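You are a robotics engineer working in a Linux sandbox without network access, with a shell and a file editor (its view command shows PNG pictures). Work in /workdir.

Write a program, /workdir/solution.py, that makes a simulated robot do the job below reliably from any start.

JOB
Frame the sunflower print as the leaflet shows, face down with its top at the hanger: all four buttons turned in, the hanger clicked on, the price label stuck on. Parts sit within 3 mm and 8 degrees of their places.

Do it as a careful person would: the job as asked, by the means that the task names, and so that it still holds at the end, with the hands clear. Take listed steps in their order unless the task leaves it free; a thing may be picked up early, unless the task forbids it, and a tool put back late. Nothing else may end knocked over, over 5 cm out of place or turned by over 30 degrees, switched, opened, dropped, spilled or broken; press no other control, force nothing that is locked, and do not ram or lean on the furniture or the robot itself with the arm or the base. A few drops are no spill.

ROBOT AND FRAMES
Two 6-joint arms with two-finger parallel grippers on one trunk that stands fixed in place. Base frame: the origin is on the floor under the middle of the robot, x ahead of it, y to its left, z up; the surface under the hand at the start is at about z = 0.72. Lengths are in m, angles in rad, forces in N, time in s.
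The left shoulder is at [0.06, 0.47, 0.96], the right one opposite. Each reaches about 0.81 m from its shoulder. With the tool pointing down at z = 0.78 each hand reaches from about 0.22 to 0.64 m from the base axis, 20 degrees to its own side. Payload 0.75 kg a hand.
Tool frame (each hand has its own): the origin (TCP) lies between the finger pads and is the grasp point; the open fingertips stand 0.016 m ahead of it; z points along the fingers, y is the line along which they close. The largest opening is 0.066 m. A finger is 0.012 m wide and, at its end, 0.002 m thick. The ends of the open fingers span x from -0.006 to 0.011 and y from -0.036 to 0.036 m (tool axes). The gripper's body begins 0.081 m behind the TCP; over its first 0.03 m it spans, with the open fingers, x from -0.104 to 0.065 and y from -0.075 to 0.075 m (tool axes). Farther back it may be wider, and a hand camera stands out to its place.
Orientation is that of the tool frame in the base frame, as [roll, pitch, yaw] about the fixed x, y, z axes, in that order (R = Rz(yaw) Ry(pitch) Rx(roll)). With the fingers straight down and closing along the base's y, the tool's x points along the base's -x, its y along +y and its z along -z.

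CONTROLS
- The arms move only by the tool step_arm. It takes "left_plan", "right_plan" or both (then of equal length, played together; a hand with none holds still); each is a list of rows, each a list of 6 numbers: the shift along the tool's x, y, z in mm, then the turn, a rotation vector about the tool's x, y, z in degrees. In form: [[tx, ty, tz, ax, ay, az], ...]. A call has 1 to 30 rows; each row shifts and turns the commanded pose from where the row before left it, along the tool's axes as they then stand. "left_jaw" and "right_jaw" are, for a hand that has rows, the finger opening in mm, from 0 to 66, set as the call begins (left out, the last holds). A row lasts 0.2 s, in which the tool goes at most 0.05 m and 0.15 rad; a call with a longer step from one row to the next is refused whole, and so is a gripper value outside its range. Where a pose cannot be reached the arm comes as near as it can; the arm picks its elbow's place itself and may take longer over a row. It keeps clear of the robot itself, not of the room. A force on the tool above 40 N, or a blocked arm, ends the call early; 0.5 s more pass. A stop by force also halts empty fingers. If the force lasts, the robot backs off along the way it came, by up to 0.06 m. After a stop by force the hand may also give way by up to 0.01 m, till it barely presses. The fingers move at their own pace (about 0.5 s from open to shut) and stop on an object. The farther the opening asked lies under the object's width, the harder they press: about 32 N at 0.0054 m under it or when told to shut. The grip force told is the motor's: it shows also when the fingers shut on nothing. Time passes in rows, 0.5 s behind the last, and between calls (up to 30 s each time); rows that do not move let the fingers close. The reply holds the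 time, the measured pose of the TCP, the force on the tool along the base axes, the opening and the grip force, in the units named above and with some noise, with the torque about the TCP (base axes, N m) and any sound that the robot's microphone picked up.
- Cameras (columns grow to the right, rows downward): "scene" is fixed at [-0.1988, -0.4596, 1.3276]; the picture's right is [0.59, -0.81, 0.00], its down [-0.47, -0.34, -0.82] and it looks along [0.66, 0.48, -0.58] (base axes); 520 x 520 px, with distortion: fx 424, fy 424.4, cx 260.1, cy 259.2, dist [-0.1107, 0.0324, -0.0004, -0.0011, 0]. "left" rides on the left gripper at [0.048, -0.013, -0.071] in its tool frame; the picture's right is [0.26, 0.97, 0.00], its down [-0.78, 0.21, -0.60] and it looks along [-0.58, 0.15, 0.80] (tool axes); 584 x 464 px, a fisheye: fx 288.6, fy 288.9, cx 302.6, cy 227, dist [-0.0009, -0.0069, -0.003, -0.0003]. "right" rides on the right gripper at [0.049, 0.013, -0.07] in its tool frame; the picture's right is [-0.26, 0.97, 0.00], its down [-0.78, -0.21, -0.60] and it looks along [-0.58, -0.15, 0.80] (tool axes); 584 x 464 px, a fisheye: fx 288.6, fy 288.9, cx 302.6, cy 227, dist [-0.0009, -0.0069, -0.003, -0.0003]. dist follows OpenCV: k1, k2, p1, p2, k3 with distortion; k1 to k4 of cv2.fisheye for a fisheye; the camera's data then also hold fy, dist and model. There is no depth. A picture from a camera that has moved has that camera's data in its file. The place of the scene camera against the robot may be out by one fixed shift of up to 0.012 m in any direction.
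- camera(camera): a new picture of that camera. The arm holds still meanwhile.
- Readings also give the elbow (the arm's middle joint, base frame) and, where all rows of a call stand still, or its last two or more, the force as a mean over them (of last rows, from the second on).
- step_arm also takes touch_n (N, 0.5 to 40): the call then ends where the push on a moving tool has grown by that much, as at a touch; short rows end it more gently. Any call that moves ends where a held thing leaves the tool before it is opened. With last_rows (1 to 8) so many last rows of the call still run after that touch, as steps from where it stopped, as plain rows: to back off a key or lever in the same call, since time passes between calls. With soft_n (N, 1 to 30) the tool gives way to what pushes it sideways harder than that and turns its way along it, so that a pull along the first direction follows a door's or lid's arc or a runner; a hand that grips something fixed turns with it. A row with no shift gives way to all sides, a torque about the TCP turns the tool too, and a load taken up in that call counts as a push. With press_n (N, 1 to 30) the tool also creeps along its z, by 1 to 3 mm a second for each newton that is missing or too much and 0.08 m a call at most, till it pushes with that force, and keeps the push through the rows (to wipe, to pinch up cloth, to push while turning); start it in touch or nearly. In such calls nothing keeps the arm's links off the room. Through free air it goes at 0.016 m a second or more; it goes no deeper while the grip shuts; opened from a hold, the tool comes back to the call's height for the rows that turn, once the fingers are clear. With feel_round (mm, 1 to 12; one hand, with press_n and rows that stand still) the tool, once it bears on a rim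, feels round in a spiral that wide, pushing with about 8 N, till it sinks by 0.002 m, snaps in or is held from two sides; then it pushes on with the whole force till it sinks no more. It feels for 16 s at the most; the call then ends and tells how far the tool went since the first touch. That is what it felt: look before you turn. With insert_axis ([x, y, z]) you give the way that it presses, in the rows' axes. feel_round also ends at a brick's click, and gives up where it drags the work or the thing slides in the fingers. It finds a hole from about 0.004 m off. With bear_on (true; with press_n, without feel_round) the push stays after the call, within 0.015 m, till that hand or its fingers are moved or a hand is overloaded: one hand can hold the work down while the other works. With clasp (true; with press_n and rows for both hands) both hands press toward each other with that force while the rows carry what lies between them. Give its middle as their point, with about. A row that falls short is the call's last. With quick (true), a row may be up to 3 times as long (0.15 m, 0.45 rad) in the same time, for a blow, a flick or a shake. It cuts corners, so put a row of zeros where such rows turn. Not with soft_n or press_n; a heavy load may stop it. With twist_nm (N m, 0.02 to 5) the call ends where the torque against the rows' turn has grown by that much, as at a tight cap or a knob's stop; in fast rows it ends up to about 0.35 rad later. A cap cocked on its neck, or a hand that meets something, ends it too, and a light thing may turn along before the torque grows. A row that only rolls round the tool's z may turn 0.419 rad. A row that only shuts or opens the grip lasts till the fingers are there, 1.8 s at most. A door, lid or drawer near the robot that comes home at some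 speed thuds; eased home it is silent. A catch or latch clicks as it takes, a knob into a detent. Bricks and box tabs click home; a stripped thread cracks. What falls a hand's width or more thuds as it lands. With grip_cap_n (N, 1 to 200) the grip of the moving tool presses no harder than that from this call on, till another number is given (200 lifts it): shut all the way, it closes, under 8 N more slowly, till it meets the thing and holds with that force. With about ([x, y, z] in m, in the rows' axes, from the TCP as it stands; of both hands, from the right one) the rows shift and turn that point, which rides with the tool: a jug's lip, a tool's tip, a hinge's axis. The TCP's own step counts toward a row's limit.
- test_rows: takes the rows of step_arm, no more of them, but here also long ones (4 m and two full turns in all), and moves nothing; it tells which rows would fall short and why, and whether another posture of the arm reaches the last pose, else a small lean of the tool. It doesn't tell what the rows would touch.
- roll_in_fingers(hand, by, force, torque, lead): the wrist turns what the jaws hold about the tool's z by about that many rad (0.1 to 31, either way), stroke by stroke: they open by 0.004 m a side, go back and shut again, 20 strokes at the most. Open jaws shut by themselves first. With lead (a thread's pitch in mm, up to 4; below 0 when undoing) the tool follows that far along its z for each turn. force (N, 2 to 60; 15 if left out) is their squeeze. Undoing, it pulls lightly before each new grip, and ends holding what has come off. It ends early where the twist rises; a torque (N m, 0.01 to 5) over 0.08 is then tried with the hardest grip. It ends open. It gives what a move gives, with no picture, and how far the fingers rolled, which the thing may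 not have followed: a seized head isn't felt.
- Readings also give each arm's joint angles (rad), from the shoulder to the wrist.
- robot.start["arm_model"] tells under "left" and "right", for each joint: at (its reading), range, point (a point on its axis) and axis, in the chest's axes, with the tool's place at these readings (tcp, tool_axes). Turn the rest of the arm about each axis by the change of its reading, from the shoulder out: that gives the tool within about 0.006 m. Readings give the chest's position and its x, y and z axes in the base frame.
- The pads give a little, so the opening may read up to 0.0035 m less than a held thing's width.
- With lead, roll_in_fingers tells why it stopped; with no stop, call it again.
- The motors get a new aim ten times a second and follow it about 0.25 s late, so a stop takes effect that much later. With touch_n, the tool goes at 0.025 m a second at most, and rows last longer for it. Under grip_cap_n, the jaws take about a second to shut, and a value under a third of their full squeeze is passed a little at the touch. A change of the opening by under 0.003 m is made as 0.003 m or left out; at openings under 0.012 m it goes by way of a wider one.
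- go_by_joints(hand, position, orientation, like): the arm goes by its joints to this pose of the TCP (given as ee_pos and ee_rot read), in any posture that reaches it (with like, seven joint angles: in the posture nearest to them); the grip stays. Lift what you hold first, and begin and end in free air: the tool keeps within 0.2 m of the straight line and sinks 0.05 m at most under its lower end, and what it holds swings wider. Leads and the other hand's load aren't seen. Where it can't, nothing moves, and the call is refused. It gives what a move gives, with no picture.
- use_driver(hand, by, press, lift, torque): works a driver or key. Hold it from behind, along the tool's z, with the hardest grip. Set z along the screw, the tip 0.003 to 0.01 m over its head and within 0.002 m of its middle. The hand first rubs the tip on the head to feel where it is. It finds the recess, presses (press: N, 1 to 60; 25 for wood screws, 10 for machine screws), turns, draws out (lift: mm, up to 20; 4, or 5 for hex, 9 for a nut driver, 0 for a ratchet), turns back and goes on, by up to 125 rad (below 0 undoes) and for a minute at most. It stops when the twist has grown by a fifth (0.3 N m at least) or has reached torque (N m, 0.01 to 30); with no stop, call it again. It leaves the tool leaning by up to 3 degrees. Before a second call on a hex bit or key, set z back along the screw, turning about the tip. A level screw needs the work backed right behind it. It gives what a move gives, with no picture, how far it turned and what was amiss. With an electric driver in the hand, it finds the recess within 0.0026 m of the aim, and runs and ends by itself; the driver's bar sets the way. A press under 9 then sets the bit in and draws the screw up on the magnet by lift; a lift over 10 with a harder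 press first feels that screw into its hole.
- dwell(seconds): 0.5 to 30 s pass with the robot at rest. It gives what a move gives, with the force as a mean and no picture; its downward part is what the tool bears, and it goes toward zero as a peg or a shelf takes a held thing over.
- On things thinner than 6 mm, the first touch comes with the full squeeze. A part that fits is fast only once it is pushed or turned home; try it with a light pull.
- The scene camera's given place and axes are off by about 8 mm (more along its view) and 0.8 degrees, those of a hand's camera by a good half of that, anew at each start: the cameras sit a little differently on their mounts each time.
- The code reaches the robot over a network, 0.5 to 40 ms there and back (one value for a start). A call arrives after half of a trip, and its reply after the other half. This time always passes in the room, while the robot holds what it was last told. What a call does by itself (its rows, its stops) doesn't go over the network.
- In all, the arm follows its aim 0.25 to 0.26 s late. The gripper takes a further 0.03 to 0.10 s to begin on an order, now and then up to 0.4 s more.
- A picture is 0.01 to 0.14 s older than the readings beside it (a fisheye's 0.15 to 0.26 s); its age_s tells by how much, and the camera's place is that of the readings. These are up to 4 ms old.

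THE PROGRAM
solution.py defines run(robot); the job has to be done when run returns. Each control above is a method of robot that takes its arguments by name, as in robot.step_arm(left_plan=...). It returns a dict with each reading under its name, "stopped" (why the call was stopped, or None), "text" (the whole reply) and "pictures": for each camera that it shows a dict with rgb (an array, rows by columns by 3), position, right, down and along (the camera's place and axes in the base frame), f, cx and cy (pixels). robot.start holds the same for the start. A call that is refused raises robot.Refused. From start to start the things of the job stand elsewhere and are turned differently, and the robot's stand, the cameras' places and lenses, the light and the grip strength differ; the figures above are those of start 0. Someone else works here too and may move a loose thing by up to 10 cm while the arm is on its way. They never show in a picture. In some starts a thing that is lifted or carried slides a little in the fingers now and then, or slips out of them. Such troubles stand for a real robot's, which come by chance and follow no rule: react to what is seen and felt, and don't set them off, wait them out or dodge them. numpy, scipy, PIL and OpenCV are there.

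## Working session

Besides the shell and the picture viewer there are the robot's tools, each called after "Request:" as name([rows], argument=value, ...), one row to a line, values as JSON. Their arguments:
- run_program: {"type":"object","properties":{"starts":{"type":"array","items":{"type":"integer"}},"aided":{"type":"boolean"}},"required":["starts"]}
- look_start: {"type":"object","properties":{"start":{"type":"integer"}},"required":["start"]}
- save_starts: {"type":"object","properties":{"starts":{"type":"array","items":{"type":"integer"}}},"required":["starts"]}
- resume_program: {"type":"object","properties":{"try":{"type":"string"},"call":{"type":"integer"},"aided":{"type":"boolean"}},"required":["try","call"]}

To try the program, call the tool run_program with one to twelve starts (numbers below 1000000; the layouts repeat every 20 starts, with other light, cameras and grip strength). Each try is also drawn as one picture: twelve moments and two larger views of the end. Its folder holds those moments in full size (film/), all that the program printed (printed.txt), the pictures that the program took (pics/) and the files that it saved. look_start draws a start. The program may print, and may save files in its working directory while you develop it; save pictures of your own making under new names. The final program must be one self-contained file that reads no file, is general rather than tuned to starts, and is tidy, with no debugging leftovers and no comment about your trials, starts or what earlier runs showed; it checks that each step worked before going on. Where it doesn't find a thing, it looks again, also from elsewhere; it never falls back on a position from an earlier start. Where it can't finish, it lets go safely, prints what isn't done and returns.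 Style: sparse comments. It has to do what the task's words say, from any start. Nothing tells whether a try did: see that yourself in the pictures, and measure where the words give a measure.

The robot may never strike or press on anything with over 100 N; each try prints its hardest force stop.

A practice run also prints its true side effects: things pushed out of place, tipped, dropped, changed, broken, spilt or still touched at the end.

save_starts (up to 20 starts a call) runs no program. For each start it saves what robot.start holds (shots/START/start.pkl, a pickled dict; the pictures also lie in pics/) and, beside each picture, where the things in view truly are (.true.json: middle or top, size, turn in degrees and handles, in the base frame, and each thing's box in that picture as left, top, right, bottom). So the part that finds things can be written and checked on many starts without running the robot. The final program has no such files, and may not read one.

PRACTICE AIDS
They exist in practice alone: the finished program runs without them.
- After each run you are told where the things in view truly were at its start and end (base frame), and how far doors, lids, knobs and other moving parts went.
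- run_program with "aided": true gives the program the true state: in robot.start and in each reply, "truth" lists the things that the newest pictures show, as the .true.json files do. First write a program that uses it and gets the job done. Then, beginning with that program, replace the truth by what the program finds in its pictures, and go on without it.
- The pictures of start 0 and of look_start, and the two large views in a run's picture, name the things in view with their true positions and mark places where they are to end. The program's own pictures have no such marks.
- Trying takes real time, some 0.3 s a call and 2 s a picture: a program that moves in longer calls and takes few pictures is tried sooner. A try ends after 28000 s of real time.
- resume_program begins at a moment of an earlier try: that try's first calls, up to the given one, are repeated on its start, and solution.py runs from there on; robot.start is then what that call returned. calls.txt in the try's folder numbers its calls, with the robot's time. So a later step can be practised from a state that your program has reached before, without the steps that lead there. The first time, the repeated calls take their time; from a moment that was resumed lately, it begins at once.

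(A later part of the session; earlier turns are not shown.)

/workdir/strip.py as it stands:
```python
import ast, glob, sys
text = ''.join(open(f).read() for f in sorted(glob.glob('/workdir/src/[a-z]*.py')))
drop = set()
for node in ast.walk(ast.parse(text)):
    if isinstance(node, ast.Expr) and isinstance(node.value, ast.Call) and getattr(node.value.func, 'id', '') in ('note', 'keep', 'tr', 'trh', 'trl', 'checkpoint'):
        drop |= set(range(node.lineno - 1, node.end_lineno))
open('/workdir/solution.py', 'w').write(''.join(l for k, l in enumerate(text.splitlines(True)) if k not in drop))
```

```bash
cd /workdir && cat src/h_hanger.py src/g_buttons.py; cat src/d_things.py
```

```text
# ---------------------------------------------------------------- the hanger

SEAT = shift(0, -91.6 * MM, 16.2 * MM) @ turn(Z * np.pi)
LYING = [5 * MM, 3 * MM, 5 * MM, 0.02, 0.3, 0.02]
GRIPPED = [0.2 * MM, 1.5 * MM, 1.5 * MM, 0.1, 0.005, 0.005]
ALL_ROUND = np.arange(0, 360, 10) * DEG


def pinch(lean, half, y, z):
    """The hand's pose on the hanger, closing along its plate and leaning from its z toward its y."""
    return facing(-heading(np.pi / 2, (90 - lean) * DEG), X * half, MM * np.array([0, y, z])) @ shift(*-TIP)


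SLANTED = pinch(48, -1, 1.3, 10.2)
TIPPED = [about(9 * MM * Z, X * angle * DEG) @ shift(y=y * MM) for angle in (0, -12, -24, 12) for y in (0, -2.5, 2.5)][1:]


def centred(grip):
    """The nearest pose in the hand that lies squarely between the pads."""
    x, z = Y * np.sign(grip[1, 0]), unit(grip[:3, 2] * (1, 0, 1))
    return facing(z, np.cross(z, x), grip[:3, 3] * (1, 0, 1))


def spot_hanger(hanger, view, centre, radius):
    score, T = search(hanger, [view], centre, radius, ALL_ROUND, 1.5 * MM)
    fits = []
    for half in (0, np.pi):
        hanger.pose = T @ about(-5 * MM * Y, Z * half) @ hanger.ON_SIDE
        fits.append((fit(hanger, [view], LYING, (10, 6, 4, 3, 2, 1.5)), hanger.pose))
    share, T = max(fits, key=lambda option: option[0])
    hanger.pose = flat(*T[:2, 3], yaw_of(T), T[2, 3] - 5 * MM) @ hanger.ON_SIDE
    note('hanger', score, [round(float(f[0]), 2) for f in fits], apply(hanger.pose, 2.5 * MM * Z), yaw_of(hanger.pose) / DEG)
    keep(view, [hanger])
    tr('picture hanger')
    hanger.known = score > 0.4 and share > 0.55
    return hanger.known


def glints(frame, view):
    """Places on the table with a patch of brass colour, the largest first."""
    xs, ys = np.arange(0.18, 0.65, 2 * MM), np.arange(-0.3, 0.5, 2 * MM)
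    plane = np.stack(np.broadcast_arrays(xs[:, None], ys, TABLE + 5 * MM), -1)
    tint = sample(brass(view.colours()) * view.free, view.project(plane))
    tint *= length(plane - view.pose[:3, 3]) < 0.42
    tint *= outside(block(-76, 76, -101, 101, -50, 50), apply(inv(frame.pose), plane)) > 4 * MM
    mass = cv2.GaussianBlur(tint.astype(np.float32), (0, 0), 4)
    peaks = (mass == cv2.dilate(mass, np.ones((21, 21)))) & (mass > 0.06)
    note('glints', (plane[peaks][:, :2] / MM).round().tolist(), mass[peaks].round(2))
    keep(view, [])
    return plane[peaks][np.argsort(-mass[peaks])][:3]


def find_hanger(job, arm):
    hanger = job.hanger
    hanger.known = False
    for spot in ((0.34, 0.22), (0.34, 0.35), (0.45, 0.2), (0.3, 0.05)):
        arm.travel(arm.vantage(np.r_[spot, TABLE] + corners(160, 220, 0), np.pi, 65 * DEG, 0.24), OPEN)
        for place in glints(job.frame, arm.look()):
            arm.travel(arm.vantage(place + corners(50, 50, 0), np.pi, 65 * DEG, 0.15), OPEN)
            if spot_hanger(hanger, arm.look(), place, 0.03):
                return
    raise Trouble('the hanger was not found')


def pinch_ease(job, arm, T, hold, jaw):
    """How comfortably the hanger is reached where it lies; the fingers may come close to what is around it."""
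    down = shift(z=TABLE + 5 * MM - T[2, 3]) @ T @ hold
    return arm.ease([shift(z=0.03) @ down, down], [job.hanger], jaw, margin=-4 * MM)


def take_hanger(job, arm, hold, jaw):
    hanger = job.hanger
    arm.travel(arm.joints(shift(z=0.03) @ hanger.pose @ hold), OPEN, 0.012)
    if not spot_hanger(hanger, arm.look(), hanger.centre, 0.012):
        raise Trouble('the hanger is no longer where it was')
    goal = hanger.pose @ hold
    for height in (0.012, 0):
        arm.line(shift(z=height) @ goal, 0.005, jaw)
        arm.settle(shift(z=height) @ goal, within=0.7 * MM)
    arm.grip(0)
    note('gap', arm.gap / MM)
    if abs(arm.gap - (jaw - 0.016)) > 3 * MM:
        raise Trouble('the fingers missed the hanger')
    arm.load, hanger.home, hanger.known = (hanger, centred(inv(arm.pose) @ hanger.pose)), hanger.pose, False
    arm.line(shift(z=0.04) @ goal, 0.008, free=False)


def lay_hanger(job, arm, goal):
    down = goal @ inv(arm.load[1])
    arm.travel(arm.joints(shift(z=0.035) @ down), margin=0.012)
    arm.line(shift(z=MM) @ down, 0.006, free=False)
    arm.load = None
    job.hanger.stand(goal)
    arm.grip(arm.gap + 0.016)
    arm.line(shift(z=0.03) @ down)
    arm.grip(OPEN)


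def turn_hanger(job, arm):
    """Lay the hanger where it can be taken at a slant."""
    hanger, options = job.hanger, []
    for x, y, yaw, half in itertools.product((0.39, 0.41), (0.15, 0.17), (-90, -75), (1, -1)):
        goal, hold = flat(x, y + job.frame.centre[1], yaw * DEG) @ hanger.ON_SIDE, pinch(90, half, -2.5, 0.75)
        eases = [pinch_ease(job, arm, T, hold, 0.055) for T in (hanger.pose, goal)]
        options.append((min(*eases, pinch_ease(job, arm, goal, SLANTED, 0.037)), goal, hold))
    goal, hold = best(options, hanger.name)
    take_hanger(job, arm, hold, 0.055)
    lay_hanger(job, arm, goal)
    if not spot_hanger(hanger, arm.look(), hanger.centre, 0.02):
        raise Trouble('the hanger did not come to lie as it should')


def beside_seat(job, arm):
    seat = apply(job.frame.pose @ SEAT, corners(50, 20, 5))
    arm.travel(arm.vantage(seat, yaw_of(job.frame.pose) + 20 * DEG, 35 * DEG, 0.16), OPEN)


def hanger_height(job, arm):
    """How far the hanger stands above its seat, as both cameras see it."""
    frame, hanger = job.frame, job.hanger
    hanger.pose = frame.pose @ SEAT @ shift(z=1.5 * MM)
    own, other = arm.look(), arm.other.look()
    shares = fit_together([frame, hanger], [SNUG, np.repeat([3 * MM, 0.1], 3)], own, other)
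    note('placed', np.round(shares, 2), (change(frame.pose @ SEAT, hanger.pose) / MM).round(1))
    trl('picture hanger')
    keep(own, [frame, hanger])
    keep(other, [frame, hanger])
    if min(shares) < 0.4:
        raise Trouble('the hanger is not on its plate')
    return change(frame.pose @ SEAT, hanger.pose)[2]


def insert_hanger(job, arm):
    """Set the pegs into the holes of the frame's plate and let go."""
    frame, hanger = job.frame, job.hanger

    def hand(height):
        return frame.pose @ SEAT @ shift(z=height * MM) @ inv(arm.load[1])

    def lower(height, tries):
        arm.settle(hand(height), apply(arm.load[1], -6 * MM * Z), tries=tries)

    def measure():
        watch(job, arm, GRIPPED, TIPPED, 0.7)
        arm.load = (hanger, centred(arm.load[1]))
        slipped = change(SLANTED @ shift(*TIP), inv(arm.load[1]) @ shift(*TIP))
        note('slipped', (slipped / MM).round(1))
        if length(slipped[:3]) > 5 * MM or length(slipped[3:]) > 15 * DEG:
            raise Trouble('the hanger has slid in the fingers')

    arm.snapped = arm.other.snapped = False
    arm.travel(arm.joints(hand(30)), margin=0.012)
    check_frame(job, arm)
    beside_seat(job, arm.other)
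    measure()
    for _ in range(8):
        floor = arm.floor.copy()
        arm.line(hand(12), 0.004)
        for height in (12, 8):
            lower(height, 10)
            measure()
        for height in (5, 2):
            lower(height, 5)
        measure()
        arm.floor = floor
        note('to seat', (change(frame.pose @ SEAT, hanger.pose) / MM).round(1))
        if change(frame.pose @ SEAT, hanger.pose)[2] < 4.3 * MM:
            break
    else:
        raise Trouble('the pegs did not find their holes')
    arm.load = None
    arm.grip(0.05)
    arm.line(shift(z=0.035) @ arm.pose, 0.006)
    arm.grip(OPEN)
    if hanger_height(job, arm) > 4.3 * MM:
        raise Trouble('the pegs are not in their holes')


def set_hanger(job):
    hanger, arm = job.hanger, job.left
    place_frame(job, HANGING, 18, 20)
    try:
        if not arm.load:
            find_hanger(job, arm)
            if pinch_ease(job, arm, hanger.pose, SLANTED, 0.037) < 0.1:
                turn_hanger(job, arm)
            take_hanger(job, arm, SLANTED, 0.037)
            checkpoint(job, 'hanger_taken')
        insert_hanger(job, arm)
    finally:
        if arm.load:
            arm.line(shift(z=0.02) @ arm.pose, free=False)
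            lay_hanger(job, arm, hanger.home)


def click_hanger(job):
    dab(job, [apply(SEAT, 11 * MM * Z)], 0.012, range(10, 46, 5)).park()
    trl('picture hanger')
    if not job.left.snapped:
        raise Trouble('the hanger did not click')


# ---------------------------------------------------------------- the buttons

TURNED, ENOUGH = 94 * DEG, 86 * DEG
AJAR, BEARING = 19 * MM, 9 * MM


def button_angle(frame, button, view):
    """Measure the button; tells how far it is turned in."""
    seat, angles = frame.pose @ button.seat, np.arange(-21, 112, 3) * DEG
    tab = MM * np.array([(x, y, 1.5) for x in (8, 11, 14, 17) for y in (-2.5, 0, 2.5)]
                        + [(x, 0, z) for x in (9, 12, 15) for z in (5, 9)])
    uv = view.project(np.array([apply(seat @ turn(Z * angle), tab) for angle in angles]))
    score = (sample(brass(view.colours()), uv) * view.sees(uv)).mean(1)
    button.pose = seat @ turn(Z * np.average(angles, weights=np.maximum(score - 0.7 * score.max(), 0) + 1e-9))
    share = fit(button, [view], [2 * MM, 2 * MM, 0.3 * MM, 0.002, 0.002, 0.2], (8, 5, 3, 2, 2))
    note('button', button.name, score.max(), share, yaw_of(inv(seat) @ button.pose) / DEG, 'true', ROBOT[0].truth.get(button.name.replace('button', 'turn button'), {}).get('now'))
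    if score.max() < 0.4 or share < 0.5:
        raise Trouble('the %s is not seen' % button.name)
    return yaw_of(inv(seat) @ button.pose)


def turn_button(job, button):
    """Pinch the button's fin and turn it about its rivet, bearing down so that the frame stays."""
    frame, options = job.frame, []

    def look_from(angle):
        arm.travel(arm.joints(shift(z=0.04) @ frame.pose @ button.seat @ turn(Z * angle) @ hold), OPEN)
        return button_angle(frame, button, check_frame(job, arm))

    place_frame(job, FILLING, 45, 35)
    for arm, half, lean in itertools.product(job.arms, (1, -1), (0, 15, -15, 25, -25, 35, -35)):
        hold = shift((12 - lean / 15) * MM, 0, 3.5 * MM) @ turn(Y * lean * DEG) @ facing(-Z, Y * half)
        hold = hold @ shift(*-TIP) @ shift(z=-5 * MM * abs(np.sin(lean * DEG)))
        arc = [frame.pose @ button.seat @ turn(Z * angle) @ hold for angle in np.linspace(0, TURNED, 5)]
        poses = [shift(z=0.04) @ arc[0], *arc, shift(z=0.04) @ arc[-1]]
        options.append((arm.ease(poses, [frame], AJAR, margin=0) * (1 - abs(lean) / 55), arm, hold))
    arm, hold = best(options, button.name)
    arm.other.park()
    angle = look_from(0)
    for more in (0, 3 * DEG, 6 * DEG, 9 * DEG):
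        if angle > ENOUGH:
            break
        for height in (0.012, 0):
            arm.line(shift(z=height) @ button.pose @ hold, 0.005, AJAR)
            arm.settle(shift(z=height) @ button.pose @ hold, within=MM, tries=5)
        arm.grip(0)
        note('fin', arm.gap / MM)
        if arm.gap < 0.01:
            steps = np.linspace(0, TURNED + more - angle, 4 + int((TURNED - angle) / (6 * DEG)))
            arm.through([button.pose @ flat(0, 0, step, -BEARING) @ hold for step in (0, 0, *steps)], free=False)
        else:
            hold = shift(z=2 * MM) @ hold
        arm.grip(max(AJAR, arm.gap + 4 * MM))
        arm.line(shift(z=0.04) @ arm.pose)
        angle = look_from(np.pi / 2)
    arm.park()
    if angle <= ENOUGH:
        raise Trouble('the %s did not turn in' % button.name)


# ---------------------------------------------------------------- the things

def corners(width, height, z, y=0.0):
    return MM * np.array([(sx * width / 2, y + sy * height / 2, z) for sx, sy in ((-1, -1), (1, -1), (1, 1), (-1, 1))])


def outline(points, step=3 * MM):
    """Points and directions round a polygon, which runs anticlockwise when seen from above."""
    P, D = zip(*(strung(a, b, step) for a, b in zip(points, np.roll(points, -1, axis=0))))
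    return np.concatenate(P), np.concatenate(D)


def ring(outer, inner, z0, z1):
    (W, H), (w, h) = np.array(outer) / 2, np.array(inner) / 2
    return [block(-W, -w, -H, H, z0, z1), block(w, W, -H, H, z0, z1),
            block(-W, W, -H, -h, z0, z1), block(-W, W, h, H, z0, z1)]


def pattern(inside, around):
    inside, around = np.concatenate(inside), np.concatenate(around)
    return np.r_[inside, around].round(4), np.r_[np.ones(len(inside)), -np.ones(len(around))]


class Thing:
    """Something on the table: its pose, the blocks it is made of, and how it shows in a picture."""
    contrast, faint, least = (-1 / 3,) * 3, 8, 40

    def __init__(self, name, solids, T=None):
        self.name, self.solids, self.bulk = name, solids, solids
        self.pose, self.known = T, T is not None

    @property
    def centre(self):
        return self.pose[:3, 3]

    def stand(self, T):
        self.pose, self.known = T, True

    def shade(self, eye):
        """Weights of red, green and blue that make it brighter than what is around it."""
        return self.contrast


class Frame(Thing):
    OUTER, REBATE, WINDOW, TOP, LIP = (150.9, 201.0), (103.3, 153.15), (92.0, 141.9), 16.0, 5.7
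    least = 300
    PLATE = corners(48.3, 14.25, 16.2, -91.6)

    def __init__(self):
        Thing.__init__(self, 'frame', ring(self.OUTER, self.REBATE, 0, self.TOP)
                       + ring(self.OUTER, self.WINDOW, 0, self.LIP))
        self.bulk = [block(-76, 76, -101, 101, 0, 28)]
        self.filled = []

    @property
    def floor(self):
        """Height of what lies in the rebate."""
        return self.LIP * MM + sum(sheet.thickness for sheet in self.filled)

    def edges(self, eye):
        rims = [(corners(*self.OUTER, self.TOP), 0.2, -1, 0, 1), (corners(*self.OUTER, 0), 0, 1, -2, 0),
                (self.PLATE, 0, -1, 0, -1)]
        rims.append((corners(*self.REBATE, self.TOP), 0.0, -1, -0.2 - 0.1 * len(self.filled), 1))
        if not self.filled:
            rims += [(corners(*self.WINDOW, self.LIP), 0.0, -1, -0.7, 1), (corners(*self.WINDOW, 0), 0, -1, 0, -1)]
        found = []
        for points, above, outer_sign, below, inner_sign in rims:
            P, D = outline(points)
            outward = (unit(eye - P) * np.cross(D, Z)).sum(1)
            sign = outer_sign * (outward > above) + inner_sign * (outward <= below)
            found.append(np.c_[P, D, sign][sign != 0])
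        found = np.concatenate(found)
        return found[:, :3], found[:, 3:6], found[:, 6]

    def tint(self, colours):
        bright, red, blue = colours
        return ramp(bright, 0.68, 0.55) * ramp(blue - red, -0.3, -0.15)

    def marks(self):
        rail = outline(corners(127, 177, self.TOP), 0.008)[0]
        plate = (np.abs(rail[:, 0]) < 0.024) & (rail[:, 1] < 0)
        return pattern([rail[~plate]], [rail[plate], rail[plate], outline(corners(180, 230, self.TOP), 0.016)[0],
                                        outline(corners(66, 116, self.TOP), 0.01)[0]])


class Button(Thing):
    """x from its rivet along its tab, which carries a fin."""
    contrast, faint, least = (0, 1, -1), 6, 20

    def __init__(self, side, x, y, parked):
        Thing.__init__(self, side + ' button', [block(5, 17, -1.5, 1.5, 1.5, 11)])
        self.seat = flat(x * MM, y * MM, parked * DEG, Frame.TOP * MM)

    def edges(self, eye):
        side = MM * np.array([(-3, -4.6, 1.5), (16, -3.8, 1.5)])
        rivet = MM * np.array([2.9 * heading(-angle, 0) + 2 * Z for angle in np.arange(0, 360, 45) * DEG])
        P, D = (np.concatenate(part) for part in zip(strung(*side, MM), strung(*side[::-1] * (1, -1, 1), MM), outline(rivet)))
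        return P, D, np.ones(len(P))


class Holder(Thing):
    """The block that a sheet stands in; when it is empty, its slot shows."""

    def __init__(self, name):
        Thing.__init__(self, 'holder of the ' + name, [block(-62, 62, -34, 34, 0, 22)])
        self.home = None

    def tint(self, colours):
        return ramp(colours[0] / cv2.morphologyEx(colours[0], cv2.MORPH_CLOSE, np.ones((11, 11))), 0.7, 0.4)

    def marks(self):
        slot = MM * np.array([(x, 0, 22) for x in range(-48, 49, 6)])
        return pattern([slot], [outline(corners(116, 14, 22), 0.008)[0]])


class Sheet(Thing):
    """Glass, mat, print or backing: x across, y toward the top, z out of the face."""
    SIZE = (102.0, 152.0)
    UPRIGHT = shift(z=82 * MM) @ turn(X * np.pi / 2)

    def __init__(self, name, thickness, contrast, tint, window=None, laid=(0.5, 0.5, -0.4)):
        half = thickness / 2
        Thing.__init__(self, name, ring(self.SIZE, window, -half, half) if window else [block(-51, 51, -76, 76, -half, half)])
        self.thickness, self.contrast, self.tint, self.window = thickness * MM, contrast, tint, window
        self.holder, self.arm, self.laid = Holder(name), None, laid
        self.least, self.faint = 180 if window else 100, 5

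    def stand(self, T):
        self.pose, self.holder.pose = T @ self.UPRIGHT, T
        self.known = self.holder.known = True

    def edges(self, eye):
        P, D = outline(corners(*self.SIZE, 0))
        if self.window:
            inner = outline(corners(*self.window, 0)[::-1])
            P, D = np.r_[P, inner[0]], np.r_[D, inner[1]]
        beside = ((eye - P) * np.cross(D, Z)).sum(1) > 0
        up, clear = np.sign(eye[2]), np.abs(unit(eye - P)[:, 2]) > 0.3
        P = P + np.outer(np.where(beside, -up, up) * self.thickness / 2, Z)
        return P[clear], D[clear], np.full(clear.sum(), up)

    def marks(self):
        def standing(xs, zs):
            return MM * np.array([(x, 0, z) for x in xs for z in zs])
        heights = (45, 70, 95, 120, 150)
        inside = [standing((-43, 43), heights), standing((-22, 0, 22), (150,))]
        around = [standing((-60, 60), heights), standing((-40, -13, 13, 40), (168,))]
        (around if self.window else inside).append(standing((-22, 22), (45, 70, 95, 120)))
        return pattern(inside, around)


class Print(Sheet):
    """Its face shows a picture within a white border."""

    def shade(self, eye):
        return (-1, 1, 0) if eye[2] > 0 else self.contrast

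    def edges(self, eye):
        if eye[2] < 0:
            return Sheet.edges(self, eye)
        P, D = outline(corners(94, 144, 1))
        clear = unit(eye - P)[:, 2] > 0.3
        return P[clear], D[clear], np.ones(clear.sum())


def glass_tint(colours):
    bright, red, blue = colours
    return ramp(red + 0.4 * blue, -0.07, -0.12) * ramp(blue, -0.08, -0.16) * ramp(blue, -0.75, -0.6) * ramp(bright, 0.4, 0.5)


def mat_tint(colours):
    bright, red, blue = colours
    return ramp(bright, 0.55, 0.68) * ramp(abs(red + 0.02), 0.14, 0.08) * ramp(abs(blue + 0.05), 0.16, 0.1)


def print_tint(colours):
    bright, red, blue = colours
    return ramp(bright, 0.2, 0.4) * np.maximum(ramp(red, -0.15, -0.25) * ramp(blue, -0.15, -0.05), ramp(blue, -0.8, -1.0))


def backing_tint(colours):
    bright, red, blue = colours
    return ramp(bright, 0.72, 0.6) * ramp(red, 0.22, 0.29) * ramp(blue, -0.75, -0.6)


class Feeder(Thing):
    """The label's feeder; the label lies on it, with its lower end past the front."""
    HEIGHT = 75.0

    def __init__(self):
        Thing.__init__(self, 'label feeder', [block(-60, 60, -59, 59, 0, self.HEIGHT)])

    def tint(self, colours):
        bright, red, blue = colours
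        return ramp(bright, 0.6, 0.8) * ramp(blue, -0.22, -0.14)

    def marks(self):
        return pattern([outline(corners(40, 65, self.HEIGHT, -45), 0.008)[0]],
                       [outline(corners(62, 87, self.HEIGHT, -45), 0.008)[0]])


class Leaflet(Thing):
    def __init__(self):
        Thing.__init__(self, 'leaflet', [block(-210, 210, -97 + 0.5 * z, 97, 0, z + 34) for z in range(0, 265, 33)])

    def tint(self, colours):
        bright, red, blue = colours
        return ramp(bright, 0.6, 0.75) * ramp(abs(red - 0.04), 0.1, 0.06) * ramp(abs(blue + 0.13), 0.14, 0.08)

    def marks(self):
        def face(xs, zs):
            return MM * np.array([(x, 0.5 * z - 97, z) for x in xs for z in zs])
        across = np.linspace(-200, 200, 15)
        return pattern([face(across, (8, 60, 120)), face((-200, 200), (30, 90, 150))],
                       [face(across, (0,)) - 0.012 * Y, face((-224, 224), (8, 30, 60, 90, 120, 150))])


def brass(colours):
    bright, red, blue = colours
    return ramp(blue + 0.5 * red, -0.5, -0.72) * ramp(red, 0.0, 0.1)


class Hanger(Thing):
    """x along its plate, z from the pegs toward the bridge."""
    ON_SIDE = shift(z=5 * MM) @ turn(X * np.pi / 2)
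    ACROSS = MM * np.array([[(-9, -5, 11), (9, -5, 11)], [(9, 5, 11), (-9, 5, 11)], [(9, 4.2, 0), (-9, 4.2, 0)]])
    faint, least = 5, 40

    def __init__(self):
        Thing.__init__(self, 'picture hanger', [block(-20, 20, -5, 5, 0, 1.5), block(-11, 11, -5, 5, 9.5, 11),
                                                block(-11, -9, -5, 5, 0, 11), block(9, 11, -5, 5, 0, 11)])
        self.bulk, self.tint, self.home = [block(-20, 20, -5, 5, -6, 11)], brass, None

    def in_hand(self, eye):
        """Seen from the hand that holds it, its lit top stands out from the shadow under the bridge."""
        return self.pose[2, 2] > 0.6 and eye[1] > 0 and np.hypot(4 * eye[0], length(eye)) < 0.14

    def shade(self, eye):
        return (0, 0.7, -1) if self.in_hand(eye) else (0.45, 0, -1)

    def edges(self, eye):
        if self.in_hand(eye):
            P, D = (np.concatenate(part) for part in zip(*(strung(*line, MM) for line in self.ACROSS)))
            return P, D, np.ones(len(P))
        found = []
        for part, axis, i, j in itertools.product(self.solids, range(3), (0, 1), (0, 1)):
            a, b = np.moveaxis(part, axis, 2)[i, j]
            faces = np.delete([Z, X, Y], axis, 0) * [[2 * i - 1], [2 * j - 1]]
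            if np.prod(faces @ (eye - a)) < 0 and length(b - a) > 3 * MM:
                P, D = strung(a, b, MM, 0.1)
                left = unit(np.cross(eye - P, D))
                sign = -np.sign(left @ faces.sum(0))
                beside = P - 0.6 * MM * left * sign[:, None]
                clear = ~shadowed(beside + 0.05 * unit(P - eye), eye, self.solids)
                found.append(np.c_[P, D, sign][clear])
        found = np.concatenate(found)
        return found[:, :3], found[:, 3:6], found[:, 6]

    def marks(self):
        plate = [(x, -0.7, z) for x in (-18, -14, -5, 5, 14, 18) for z in (4, 7)]
        bridge = [(x, y, z) for x, y in ((-10, -6), (-9, -10), (0, -10), (9, -10), (10, -6)) for z in (4, 7)]
        beside = MM * np.array([(x, y, 5) for x in (-19, 19) for y in (-9, -12)])
        return pattern([MM * np.array(plate + bridge)], [outline(corners(60, 40, 5, -4), 0.008)[0], beside])


class Label(Thing):
    """x across, y toward its red heading, z out of its face. Its lower third, the tab, bends when it is held."""
    SIZE = (50.0, 75.0)
    ON_FEEDER = shift(0, -45 * MM, 75.3 * MM)
    CREASE, HEAD = -12.5 * MM * Y, 37.5 * MM * Y
    contrast, least, held = (0.3, 0, 0.7), 50, False

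    def __init__(self):
        Thing.__init__(self, 'price label', [block(-25, 25, -37.5, 37.5, -0.2, -0.1)])

    def tab(self, bend):
        return about(self.CREASE, -X * bend)

    def edges(self, eye):
        band = strung(*MM * np.array([(25, 22.5, 0), (-25, 22.5, 0)]), 2 * MM)
        P, D = (np.concatenate(part) for part in zip(outline(corners(*self.SIZE, 0), 2 * MM), band))
        tab = P[:, 1] < self.CREASE[1] + 2 * MM
        clear = (unit(eye - P)[:, 2] > 0.3) & ~(tab & self.held)
        return P[clear], D[clear], np.ones(clear.sum())
```

```bash
cd /workdir && cat from.sh build.sh && ls runs | tail -30 && for d in runs/08[0-5]*; do echo $d; ls $d | head -30 | tr '\n' ' '; echo; done; cat dev/dbg.py
```

```text
#!/bin/bash
# from.sh run checkpoint first last
cd /workdir
./build.sh from
echo "RUN, CP, FIRST, LAST = '$1', '$2', $3, $4" >> solution.py
grep "dumped $2\$" runs/$1/notes.txt
#!/bin/bash
# build.sh [experiment]
cd /workdir
if [ -n "$1" ]; then cat src/[a-z]*.py dev/dbg.py dev/$1.py > solution.py; else python strip.py; fi
python -m py_compile solution.py
074_start150
075_start159
076_start162
076_start163
076_start164
076_start165
076_start168
076_start169
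076_start172
076_start174
076_start175
076_start178
077_start172
077_start181
077_start186
077_start187
077_start190
077_start191
077_start193
077_start196
077_start197
077_start199
078_start190
079_start190
080_start196
081_start196
082_start196
083_start196
084_start196
085_start196
runs/080_start196
calls.txt film film.png kept.pkl lags.pkl notes.txt pics printed.txt solution.py 
runs/081_start196
calls.txt film film.png kept.pkl lags.pkl notes.txt pics printed.txt solution.py 
runs/082_start196
calls.txt film film.png kept.pkl lags.pkl notes.txt pics printed.txt solution.py step20.pkl 
runs/083_start196
calls.txt film film.png kept.pkl label_laid.pkl lags.pkl notes.txt pics printed.txt solution.py step20.pkl 
runs/084_start196
calls.txt film film.png kept.pkl lags.pkl notes.txt pics printed.txt solution.py 
runs/085_start196
calls.txt film film.png kept.pkl lags.pkl notes.txt pics printed.txt solution.py 


# ---- development only
import pickle, time
np.set_printoptions(precision=4, suppress=True, linewidth=170)
LOGF = []
def note(*a):
    t = ' '.join('%.3f' % x if isinstance(x, (float, np.floating)) else str(x) for x in a)
    LOGF.append(t)
    if ROBOT: ROBOT[0].flush(t)
    else: print(t)
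ROBOT = []
class Spy:
    def __init__(s, robot):
        s.r = robot; s.start = robot.start; s.Refused = robot.Refused; s.calls = 0; s.truth = {}; s.last = robot.start; s.t = robot.start.get('time', 0); s.f = open('notes.txt', 'w'); ROBOT[:] = [s]; s.take(robot.start)
    def flush(s, t): s.f.write('[%d %.0fs] %s\n' % (s.calls, s.t, t)); s.f.flush()
    def take(s, r):
        s.t = r.get('time', s.t)
        for th in r.get('truth') or []:
            n = th['name']
            if n == 'sheet holder':
                near = [k for k, t in s.truth.items() if k.startswith(n) and length(np.subtract(t['centre'], th['centre'])[:2]) < 0.05]
                n = near[0] if near else n + str(len(s.truth))
            old = s.truth.get(n)
            if old and length(np.subtract(old['centre'], th['centre'])) > 0.012 and 'button' not in n: s.flush('  moved %s %s %s -> %s %s tilt %s' % (n, old['centre'], old.get('yaw'), th['centre'], th.get('yaw'), th.get('tilt'))) if hasattr(s, 'f') else 0
            s.truth[n] = th
    def __getattr__(s, n):
        f = getattr(s.r, n)
        def g(*a, **k):
            r = f(*a, **k); s.calls += 1; s.take(r)
            if n != 'camera': s.prev, s.last = s.last, r
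            if r.get('stopped'): s.flush('STOPPED ' + str(r['stopped'])[:150])
            if 'out of reach' in r.get('text', '') and n != 'test_rows': s.flush('SHORT ' + r['text'][r['text'].index('out of reach'):][:150])
            for l in r.get('text', '').splitlines():
                if l.startswith('heard'): s.flush('SOUND ' + l[:100])
            return r
        return g
def tr(*names):
    for n in names:
        t = ROBOT[0].truth.get(n)
        note('  truth', n, t and {k: t[k] for k in ('centre', 'yaw', 'tilt', 'foot_top_z', 'now') if k in t})
class Pk(pickle.Pickler):
    def persistent_id(s, o):
        if isinstance(o, Spy): return 'robot'
        if isinstance(o, (type, type(note))) and globals().get(o.__name__) is o and o.__module__ == Spy.__module__: return 'c:' + o.__name__
    def reducer_override(s, o):
        if globals().get(type(o).__name__) is type(o) and type(o).__module__ == Spy.__module__:
            d = dict(o.__dict__)
            if isinstance(o, View): d['rgb'] = np.clip(d['rgb'].round(), 0, 255).astype(np.uint8) if d['arm'] is None else d['rgb'].astype(np.float16)
            import copyreg
            return copyreg._reconstructor, (type(o), object, None), d
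        return NotImplemented
class Upk(pickle.Unpickler):
    def persistent_load(s, p): return (ROBOT[0] if ROBOT else None) if p == 'robot' else globals()[p[2:]]
def dump(o, name):
    with open(name + '.pkl', 'wb') as f: Pk(f).dump(o)
    if ROBOT: note('dumped', name)
def undump(path):
    return Upk(open(path, 'rb')).load()
def fix(views):
    for v in views: v.rgb = v.rgb.astype(np.float32)
    return views
LAGS = []
_play = Arm.play
def play(self, aims, jaw=None):
    q0 = self.q; r = _play(self, aims, jaw)
    LAGS.append((self.side, q0, np.array(aims), self.q, ROBOT[0].last.get(self.side + '_ft_force') if ROBOT else 0)); return r
Arm.play = play
import copy
KEPT = []
def keep(view, things):
    v = copy.copy(view); v.arm = None
    KEPT.append((v, [copy.copy(t) for t in things], len(LOGF)))
    for t in KEPT[-1][1]:
        if hasattr(t, 'filled'): t.filled = list(t.filled)
def checkpoint(job, name):
    dump((job, ROBOT[0].calls, ROBOT[0].truth), name)
def restore(path):
    job, ROBOT[0].calls, ROBOT[0].truth = undump(path); return job
def experiment(body):
    def run(robot):
        robot = Spy(robot)
        try: body(robot)
        except Exception as e:
            note('CRASH', type(e).__name__, e, [(f.name, f.lineno) for f in traceback.extract_tb(e.__traceback__)][2:])
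        finally: dump(KEPT, 'kept'); dump(LAGS, 'lags')
    return run
def trh(sheet):
    hs = [t for n, t in ROBOT[0].truth.items() if n.startswith('sheet holder')]
    if not hs: return
    t = min(hs, key=lambda t: length(np.array(t['centre'])[:2] - sheet.holder.pose[:2, 3]))
    note('  holder', t['centre'], t['yaw'], t['tilt'])
def trl(name='price label'):
    if name not in ROBOT[0].truth: return
    h, f = ROBOT[0].truth[name], ROBOT[0].truth['picture frame']
    note('  true in frame', name, (apply(inv(flat(*f['centre'][:2], f['yaw'] * DEG)), h['centre']) / MM).round(1), h['yaw'] - f['yaw'], h['tilt'], h['foot_top_z'], f['centre'], f['yaw'])
def extra(r): return [l for l in r['text'].split('\n') if l[:4] not in ('left', 'righ', 'ches', 'time', 'stop')]
_settle = Arm.settle
def settle(self, goal, point=TIP, *a, **k):
    _settle(self, goal, point, *a, **k); note('settle', length(apply(goal, point) - apply(self.pose, point)) / MM)
Arm.settle = settle
import traceback
```

```bash
cd /workdir && cat src/c_vision.py | sed -n 1,269p
```

```text
# ---------------------------------------------------------------- seeing

WOOD = np.array([225.0, 188.0, 120.0])
SIGHT = unit((-0.24, 0.0, 1.0))
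FINGER_LINES = MM * np.array([[(8.9, 0.01, 16.2), (-1.1, -0.21, 15.75)], [(-0.77, -0.35, 17.7), (-23.0, 5.83, -43.3)],
                              [(16.64, 20.18, -26.3), (7.74, 1.19, 17.7)]])


def camera_pose(picture):
    u, _, v = np.linalg.svd(np.c_[picture['right'], picture['down'], picture['along']])
    return pose(u @ v, picture['position'])


def sample(image, uv):
    flat_uv = uv.reshape(-1, uv.shape[-2], 2).astype(np.float32)
    out = cv2.remap(image, flat_uv, None, cv2.INTER_LINEAR, borderMode=cv2.BORDER_REPLICATE)
    return out.reshape(uv.shape[:-1] + image.shape[2:])


def ramp(value, low, high):
    return np.clip((value - low) / (high - low), 0, 1)


def strung(a, b, step=3 * MM, trim=0.04):
    """Points along an edge, and its direction at each."""
    s = np.linspace(trim, 1 - trim, max(int(length(b - a) / step), 3))[:, None]
    return a + s * (b - a), np.tile(unit(b - a), (len(s), 1))


def shadowed(P, eye, solids):
    """Which points are hidden from the eye by upright blocks."""
    low, high = (np.array([part[k, k, k] for part in solids]) for k in (0, 1))
    ray = np.where(np.abs(eye - P) < 1e-9, 1e-9, eye - P)[:, None]
    a, b = (low + 2e-4 - P[:, None]) / ray, (high - 2e-4 - P[:, None]) / ray
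    enter, leave = np.minimum(a, b).max(2), np.maximum(a, b).min(2)
    return ((leave > np.maximum(enter, 0)) & (enter < 1)).any(1)


class View:
    """A picture from a hand's fisheye camera, with its colours set by those of the table."""

    def __init__(self, arm, picture):
        self.arm = arm
        self.focal = np.array([picture['f'], picture.get('fy', picture['f'])])
        self.centre = np.array([picture['cx'], picture['cy']])
        self.bend = np.r_[picture['dist'][3::-1], 1.0]
        self.raw = backward(arm.shoulder, camera_pose(picture) @ inv(arm.lens))
        self.gap = arm.gap
        self.rival = arm.other.solids()
        self.rgb = np.asarray(picture['rgb'], np.float32)
        self.place()
        self.balance()

    def balance(self):
        """The colour cast is learnt from the camera's first pictures; the brightness is set anew for each."""
        arm, smooth = self.arm, cv2.GaussianBlur(self.rgb, (0, 0), 2)[self.free] + 1
        r, g, b = np.log(smooth / np.median(arm.casts or [WOOD], axis=0)).T
        slack, burnt = 1 if arm.casts else 2.2, smooth[:, 0] > 248
        wood = (np.abs(b - g) < 0.16 * slack) & ((np.abs(r - g) < 0.07 * slack) | burnt) & (smooth[:, 1] > 110)
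        if (wood & ~burnt).sum() > 15000 and len(arm.casts) < 7:
            colour = np.median(smooth[wood & ~burnt], axis=0)
            arm.casts.append(colour / colour[1])
        if wood.sum() > 4000:
            arm.level = np.median(smooth[wood, 1])
        cast = np.median(arm.casts or [WOOD], axis=0)
        self.rgb *= np.float32(WOOD / cast * cast[1] / arm.level)

    def place(self):
        arm = self.arm
        q = self.raw + arm.offset
        self.pose = forward(arm.shoulder, q) @ arm.mount
        rows, columns = self.rgb.shape[:2]
        mask = np.zeros((rows, columns), np.uint8)
        cv2.circle(mask, (columns // 2, rows // 2), columns // 2, 1, -1)
        mask[:4] = mask[-4:] = mask[:, :4] = mask[:, -4:] = 0
        own = [apply(arm.at(q), part) for part in hand_solids(self.gap)[:6]]
        for part in own + self.rival:
            P = apply(inv(self.pose), skin(part, 0.01))
            P = P[P[:, 2] > 0.2 * length(P)]
            if len(P) > 3:
                cv2.fillConvexPoly(mask, cv2.convexHull(self.pixels(P).round().astype(np.int32)), 0)
        self.free = cv2.erode(mask, np.ones((5, 5), np.uint8)) > 0

    def colours(self):
        """Brightness relative to the table, and the logarithms of red and blue over green."""
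        r, g, b = np.moveaxis(cv2.GaussianBlur(self.rgb, (0, 0), 1) + 4, -1, 0)
        return g / WOOD[1], np.log(r / g), np.log(b / g)

    def pixels(self, P):
        side = np.hypot(P[..., 0], P[..., 1]) + 1e-12
        angle = np.arctan2(side, P[..., 2])
        radius = angle * np.polyval(self.bend, np.minimum(angle ** 2, 2.5))
        return P[..., :2] * (radius / side)[..., None] * self.focal + self.centre

    def project(self, P):
        return self.pixels(apply(inv(self.pose), P))

    def sees(self, uv):
        return sample(self.free.astype(np.float32), uv) > 0.99

    def crossings(self, image, P, D, sign, reach):
        """Find the edges near the camera-frame points P, running along D, that brighten to the side given by sign."""
        uv = self.pixels(P)
        along = unit(self.pixels(P + D * MM) - uv)
        across = along[:, ::-1] * (1, -1)
        s = np.arange(-reach - 1.5, reach + 1.6, 0.5)
        line = uv[:, None] + s[:, None] * across[:, None]
        profile = sum(sample(image, line + k * along[:, None]) for k in (-1.2, 0, 1.2)) / 3
        rise = (profile[:, 4:] - profile[:, :-4]) * sign[:, None]
        peak = (rise[:, 1:-1] >= rise[:, :-2]) & (rise[:, 1:-1] > rise[:, 2:])
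        worth = peak * np.sqrt(np.maximum(rise[:, 1:-1], 0)) * (1 - 0.4 * (s[3:-3] / reach) ** 2)
        row, k = np.arange(len(uv)), worth.argmax(1)
        a, b, c = rise[row, k], rise[row, k + 1], rise[row, k + 2]
        at = s[k + 3] + 0.25 * np.clip((a - c) / np.minimum(a - 2 * b + c, -1e-6), -1, 1)
        return uv, across, at, b * (worth[row, k] > 0)

    def equations(self, image, T, P, D, sign, reach, faint):
        """Normal equations for a step of the camera-frame pose T toward the edges seen, and the share that fits."""
        C = apply(T, P)
        uv, across, at, rise = self.crossings(image, C, D @ T[:3, :3].T, sign, reach)
        slope = np.stack([((self.pixels(C + 1e-5 * e) - uv) * across).sum(1) for e in T[:3, :3].T], 1) / 1e-5
        J = np.c_[slope, np.cross(P, slope)]
        weight = ramp(rise, faint, 4 * faint) / (1 + (at / max(reach / 4, 0.5)) ** 2)
        return J.T @ (J * weight[:, None]), J.T @ (at * weight), (rise > faint) & (np.abs(at) < 1)

    def clues(self, thing, reach, blockers=()):
        T = inv(self.pose) @ thing.pose
        eye = inv(T)[:3, 3]
        P, D, sign = thing.edges(eye)
        if not len(P):
            return np.zeros((6, 6)), np.zeros(6), np.zeros(0, bool)
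        keep = ~shadowed(P, eye, thing.solids) & self.sees(self.pixels(apply(T, P)))
        for other in blockers:
            if other is not thing:
                B = inv(other.pose) @ thing.pose
                keep &= ~shadowed(apply(B, P), apply(B, eye), other.solids)
        if keep.sum() < 6:
            return np.zeros((6, 6)), np.zeros(6), np.zeros(0, bool)
        image = self.rgb @ np.float32(thing.shade(eye))
        return self.equations(image, T, P[keep], D[keep], sign[keep], reach, thing.faint)


def fit(thing, views, spread, reaches=(6, 4, 3, 2, 2), blockers=()):
    """Move the thing's pose onto its edges in the views. Returns the share of them that are seen where they belong."""
    start, prior = thing.pose, np.diag(np.asarray(spread, float) ** -2)
    for reach in np.repeat(reaches, 2):
        A, b, hits = zip(*(view.clues(thing, reach, blockers) for view in views))
        thing.firmness = sum(A) + prior
        thing.pose = nudge(thing.pose, np.linalg.solve(thing.firmness, sum(b) - prior @ change(start, thing.pose)))
    hits = np.concatenate(hits)
    return hits.sum() / max(len(hits), thing.least)


def likeliest(fits):
    """Of fits that begin with their shares, the best; the first, which is the expected one, wins a near tie."""
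    return max(fits, key=lambda option: np.sum(option[0]) + 0.05 * (option is fits[0]))


def fit_together(things, spreads, own, other, reaches=(10, 6, 4, 3, 2, 1.5)):
    """Fit things in the views of both hands. The other hand's camera is placed by what it sees."""
    n, origin = len(things), things[0].pose
    starts, eye, drift = [thing.pose for thing in things], other.pose, np.zeros(6)
    prior = np.diag(np.concatenate([*spreads, np.repeat([3 * MM, 0.01], 3)]) ** -2)
    for reach in np.repeat(reaches, 2):
        A, hits = prior.copy(), [[] for _ in things]
        b = -prior @ np.concatenate([change(T, thing.pose) for T, thing in zip(starts, things)] + [drift])
        for (k, thing), view in itertools.product(enumerate(things), (own, other)):
            J = np.eye(6, 6 * n + 6, 6 * k)
            J[:, -6:] = adjoint(inv(thing.pose) @ origin) * (view is other)
            firmness, pull, hit = view.clues(thing, reach, things)
            A, b = A + J.T @ firmness @ J, b + J.T @ pull
            hits[k].extend(hit)
        steps = np.linalg.solve(A, b).reshape(-1, 6)
        for thing, step in zip(things, steps):
            thing.pose = nudge(thing.pose, step)
        drift += steps[-1]
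        other.pose = origin @ inv(nudge(origin, drift)) @ eye
    return [sum(hit) / max(len(hit), thing.least) for hit, thing in zip(hits, things)]


def search(thing, views, centre, radius, yaws, grid=3 * MM, seen=0.25):
    """Best place on the table for the thing's pattern of coloured marks, and how well it scores from 0 to 1."""
    P, weight = thing.marks()
    border = int(length(P[:, :2]).max() / grid) + 2
    nx, ny = (2 * int(r / grid) + 1 for r in np.broadcast_to(radius, 2))
    xs, ys = (c + grid * (np.arange(n + 2 * border) - border - n // 2) for c, n in zip(centre, (nx, ny)))
    tints = [np.dstack([thing.tint(view.colours()) * view.free, view.free]).astype(np.float32) for view in views]
    layers = {}
    for z in set(P[:, 2]):
        plane = np.stack(np.broadcast_arrays(xs[:, None], ys, TABLE + z), -1)
        layers[z] = sum(sample(tint, view.project(plane)) for tint, view in zip(tints, views))
    best = (-1.0, None)
    for yaw in yaws:
        cells = np.rint(apply(turn(Z * yaw), P)[:, :2] / grid).astype(int) + border
        sums = np.zeros((2, nx, ny, 2), np.float32)
        for (i, j), z, w in zip(cells, P[:, 2], weight):
            sums[int(w < 0)] += abs(w) * layers[z][i:i + nx, j:j + ny]
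        enough = seen * len(views) * np.array([weight[weight > 0].sum(), -weight[weight < 0].sum()])
        share = sums[..., 0] / np.maximum(sums[..., 1], enough[:, None, None])
        score = cv2.GaussianBlur(share[0] - share[1], (3, 3), 0)
        i, j = np.unravel_index(score.argmax(), score.shape)
        if score[i, j] > best[0]:
            best = (score[i, j], flat(xs[i + border], ys[j + border], yaw))
    return best


def finger_mount(arm, views):
    """Where the camera sits relative to the fingers, from their outline in the mean of several pictures."""
    view = views[-1]
    image = 16 * np.sqrt(np.mean([v.rgb.mean(2) for v in views], axis=0))
    lines = [strung(*((line + Y * view.gap / 2) * (1, s, 1)), step=1.5 * MM) + (-s,)
             for s in (1, -1) for line in FINGER_LINES]
    P, D = (np.concatenate([line[k] for line in lines]) for k in (0, 1))
    sign = np.concatenate([[line[2]] * len(line[0]) for line in lines])
    start = inv(shift(-2 * MM, 0, 2 * MM) @ arm.lens)
    steps = MM * np.array(list(itertools.product(np.arange(-18, 19, 1.5), range(-15, 16), np.arange(-21, 22, 1.5))))
    C = apply(start, P[::3] + steps[:, None])
    uv = view.pixels(C)
    across = unit(view.pixels(C + D[::3] @ start[:3, :3].T * MM) - uv)[..., ::-1] * (1, -1) * sign[::3, None]
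    smooth = cv2.GaussianBlur(image, (0, 0), 1.5)
    contrast = np.sqrt(np.maximum(sample(smooth, uv + 2.5 * across) - sample(smooth, uv - 2.5 * across), 0))
    T = start @ shift(*steps[contrast.mean(1).argmax()])
    prior = np.diag(np.repeat([5 * MM, 0.1 * DEG], 3) ** -2)
    for reach in (6, 6, 4, 3, 2, 2):
        A, b, hits = view.equations(image, T, P, D, sign, reach, 6)
        T = nudge(T, np.linalg.solve(A + prior, b - prior @ change(start, T)))
    note('fingers', hits.mean(), change(arm.lens, inv(T)) / MM)
    if hits.mean() < 0.6:
        raise Trouble('the %s camera does not make out its fingers' % arm.side)
    return inv(T)


def calibrate(arms, sightings, frame):
    """Set the joint offsets, camera mounts and the frame's place that best explain the sightings of the frame.
    Returns the largest error left, in standard deviations."""
    spread = np.r_[np.tile(np.repeat([0.02, 5 * MM], 6), 2), 0.1, 0.1, 0.3]
    slack = np.diag(np.repeat([0.4 * MM, 1.5 * MM], 3) ** 2)
    roots = [np.linalg.cholesky(np.linalg.inv(slack + np.linalg.inv(firmness))).T for *_, firmness in sightings]

    def unpack(x):
        return ({arm: (x[12 * k:12 * k + 6], nudge(arm.lens, x[12 * k + 6:12 * k + 12])) for k, arm in enumerate(arms)},
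                flat(*frame.centre[:2] + x[24:26], yaw_of(frame.pose) + x[26]))

    def errors(x):
        model, place = unpack(x)
        out = [root @ change(seen, inv(forward(arm.shoulder, raw + model[arm][0]) @ model[arm][1]) @ place)
               for root, (arm, raw, seen, _) in zip(roots, sightings)]
        for arm in arms:
            if arm.outline is not None:
                out.append(change(np.eye(4), model[arm][1] @ inv(arm.outline)) / np.repeat([1 * MM, 6 * MM], 3))
        return np.array(out)

    x = np.zeros(len(spread))
    for k in range(6):
        e = errors(x)
        J = np.stack([(errors(x + 1e-6 * d) - e) / 1e-6 for d in np.eye(len(x))], -1)
        weight = 1 / np.sqrt(1 + (length(e)[:, None] / 5) ** 2 * (k > 1))
        J, e = (J * weight[..., None]).reshape(-1, len(x)), (e * weight).ravel()
        x -= np.linalg.solve(J.T @ J + np.diag(spread ** -2), J.T @ e + x * spread ** -2)
    worst = length(errors(x)).max()
    note('calibrated', length(errors(x)).round(1))
    model, frame.pose = unpack(x)
    for arm in arms:
        arm.offset, arm.mount = model[arm]
        if arm.outline is not None:
            arm.fingers = arm.mount @ inv(arm.outline)
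    return worst
```

```bash
cd /workdir && cat dev/from.py dev/lab.py; grep -n "label\|TROUBLE\|dumped" runs/083_start196/notes.txt | cut -c1-220 | tail -30; cat kl.py | head -40
```

```text
@experiment
def run(robot):
    job = restore('/workdir/runs/%s/%s.pkl' % (RUN, CP))
    steps = agenda(job)
    for k, (_, step, *things) in list(enumerate(steps))[FIRST:LAST + 1]:
        attempt(job, step, *things)
        checkpoint(job, 'step%d' % k)
    note('END')
@experiment
def run(robot):
    job = restore('/workdir/runs/077_start196/step19.pkl'); arm = job.right
    find_label(job, arm)
    line = Arm.line
    def spy(self, *a, **k):
        r = line(self, *a, **k); keep(self.look(), []); tr('price label'); note('gap', self.gap / MM, (apply(inv(job.label.pose) @ self.pose, TIP + Y * self.gap / 2) / MM).round(1)); return r
    Arm.line = spy
    take_label(job, arm)
1:[413 857s]   moved price label [0.493, -0.064, 0.824] -86.0 -> [0.494, 0.008, 0.797] -89.0 tilt 21
3:[416 863s]   true in frame price label [-2.6 21.  79. ] 0.000 21 [0.786, 0.812] [0.474, 0.006, 0.728] -89.000
5:[418 870s]   moved price label [0.495, 0.009, 0.799] -89.0 -> [0.486, 0.006, 0.772] -89.0 tilt 48
6:[419 875s]   moved price label [0.486, 0.006, 0.772] -89.0 -> [0.476, 0.007, 0.745] -89.0 tilt 2
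8:[420 875s] label miss 1.000 [-1.0089 -1.0042] -0.390
9:[420 875s]   true in frame price label [-1.  2. 25.] 0.000 2 [0.735, 0.755] [0.474, 0.006, 0.728] -89.000
10:[420 875s] dumped label_laid
14:[422 879s]   moved price label [0.47, 0.006, 0.745] -89.0 -> [0.445, 0.005, 0.744] -89.0 tilt 2
17:[423 879s]   true in frame price label [-1.  1. 24.] 0.000 2 [0.735, 0.754] [0.444, 0.004, 0.728] -89.000
18:[427 894s]   moved price label [0.444, 0.005, 0.745] -90.0 -> [0.42, 0.004, 0.744] -89.0 tilt 1
20:[430 902s]   true in frame price label [ -2. -21.  24.] 0.000 2 [0.735, 0.754] [0.441, 0.003, 0.728] -90.000
24:[431 904s]   moved price label [0.42, 0.005, 0.744] -90.0 -> [0.412, 0.004, 0.773] -90.0 tilt 46
26:[431 904s]   true in frame price label [ -1. -16.  53.] 0.000 46 [0.745, 0.8] [0.428, 0.003, 0.728] -90.000
27:[431 904s] dumped step20
29:[431 904s] dumped kept
30:[431 904s] dumped lags
from lib import *
import sys
# kl.py run call [call..] : show kept views logged at these calls
run = glob.glob('/workdir/runs/%s' % sys.argv[1])[0]
K = undump(run + '/kept.pkl'); lines = [l for l in open(run + '/notes.txt').read().split('\n') if l.startswith('[') and not any(w in l for w in ('] STOPPED', '] SHORT', '] SOUND', ']   moved'))]
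a = [x for x in sys.argv[2:] if x[0] != '-']; k = float(a[0]); cols = int(a[1]); want = [int(x) for x in a[2:]]
ims, labs = [], []
for i, (v, things, n) in enumerate(K):
    c = int(lines[max(n - 1, 0)][1:].split()[0])
    if c in want:
        fix([v]); things = [t for t in things if hasattr(t, 'edges')]
        ims.append(over(v, things if '-n' not in sys.argv else [], k, crop='-c' in sys.argv and bool(things) and '-n' not in sys.argv)); labs.append('%d:%d' % (i, c))
print(labs); show(ims, cols, labels=labs)
```

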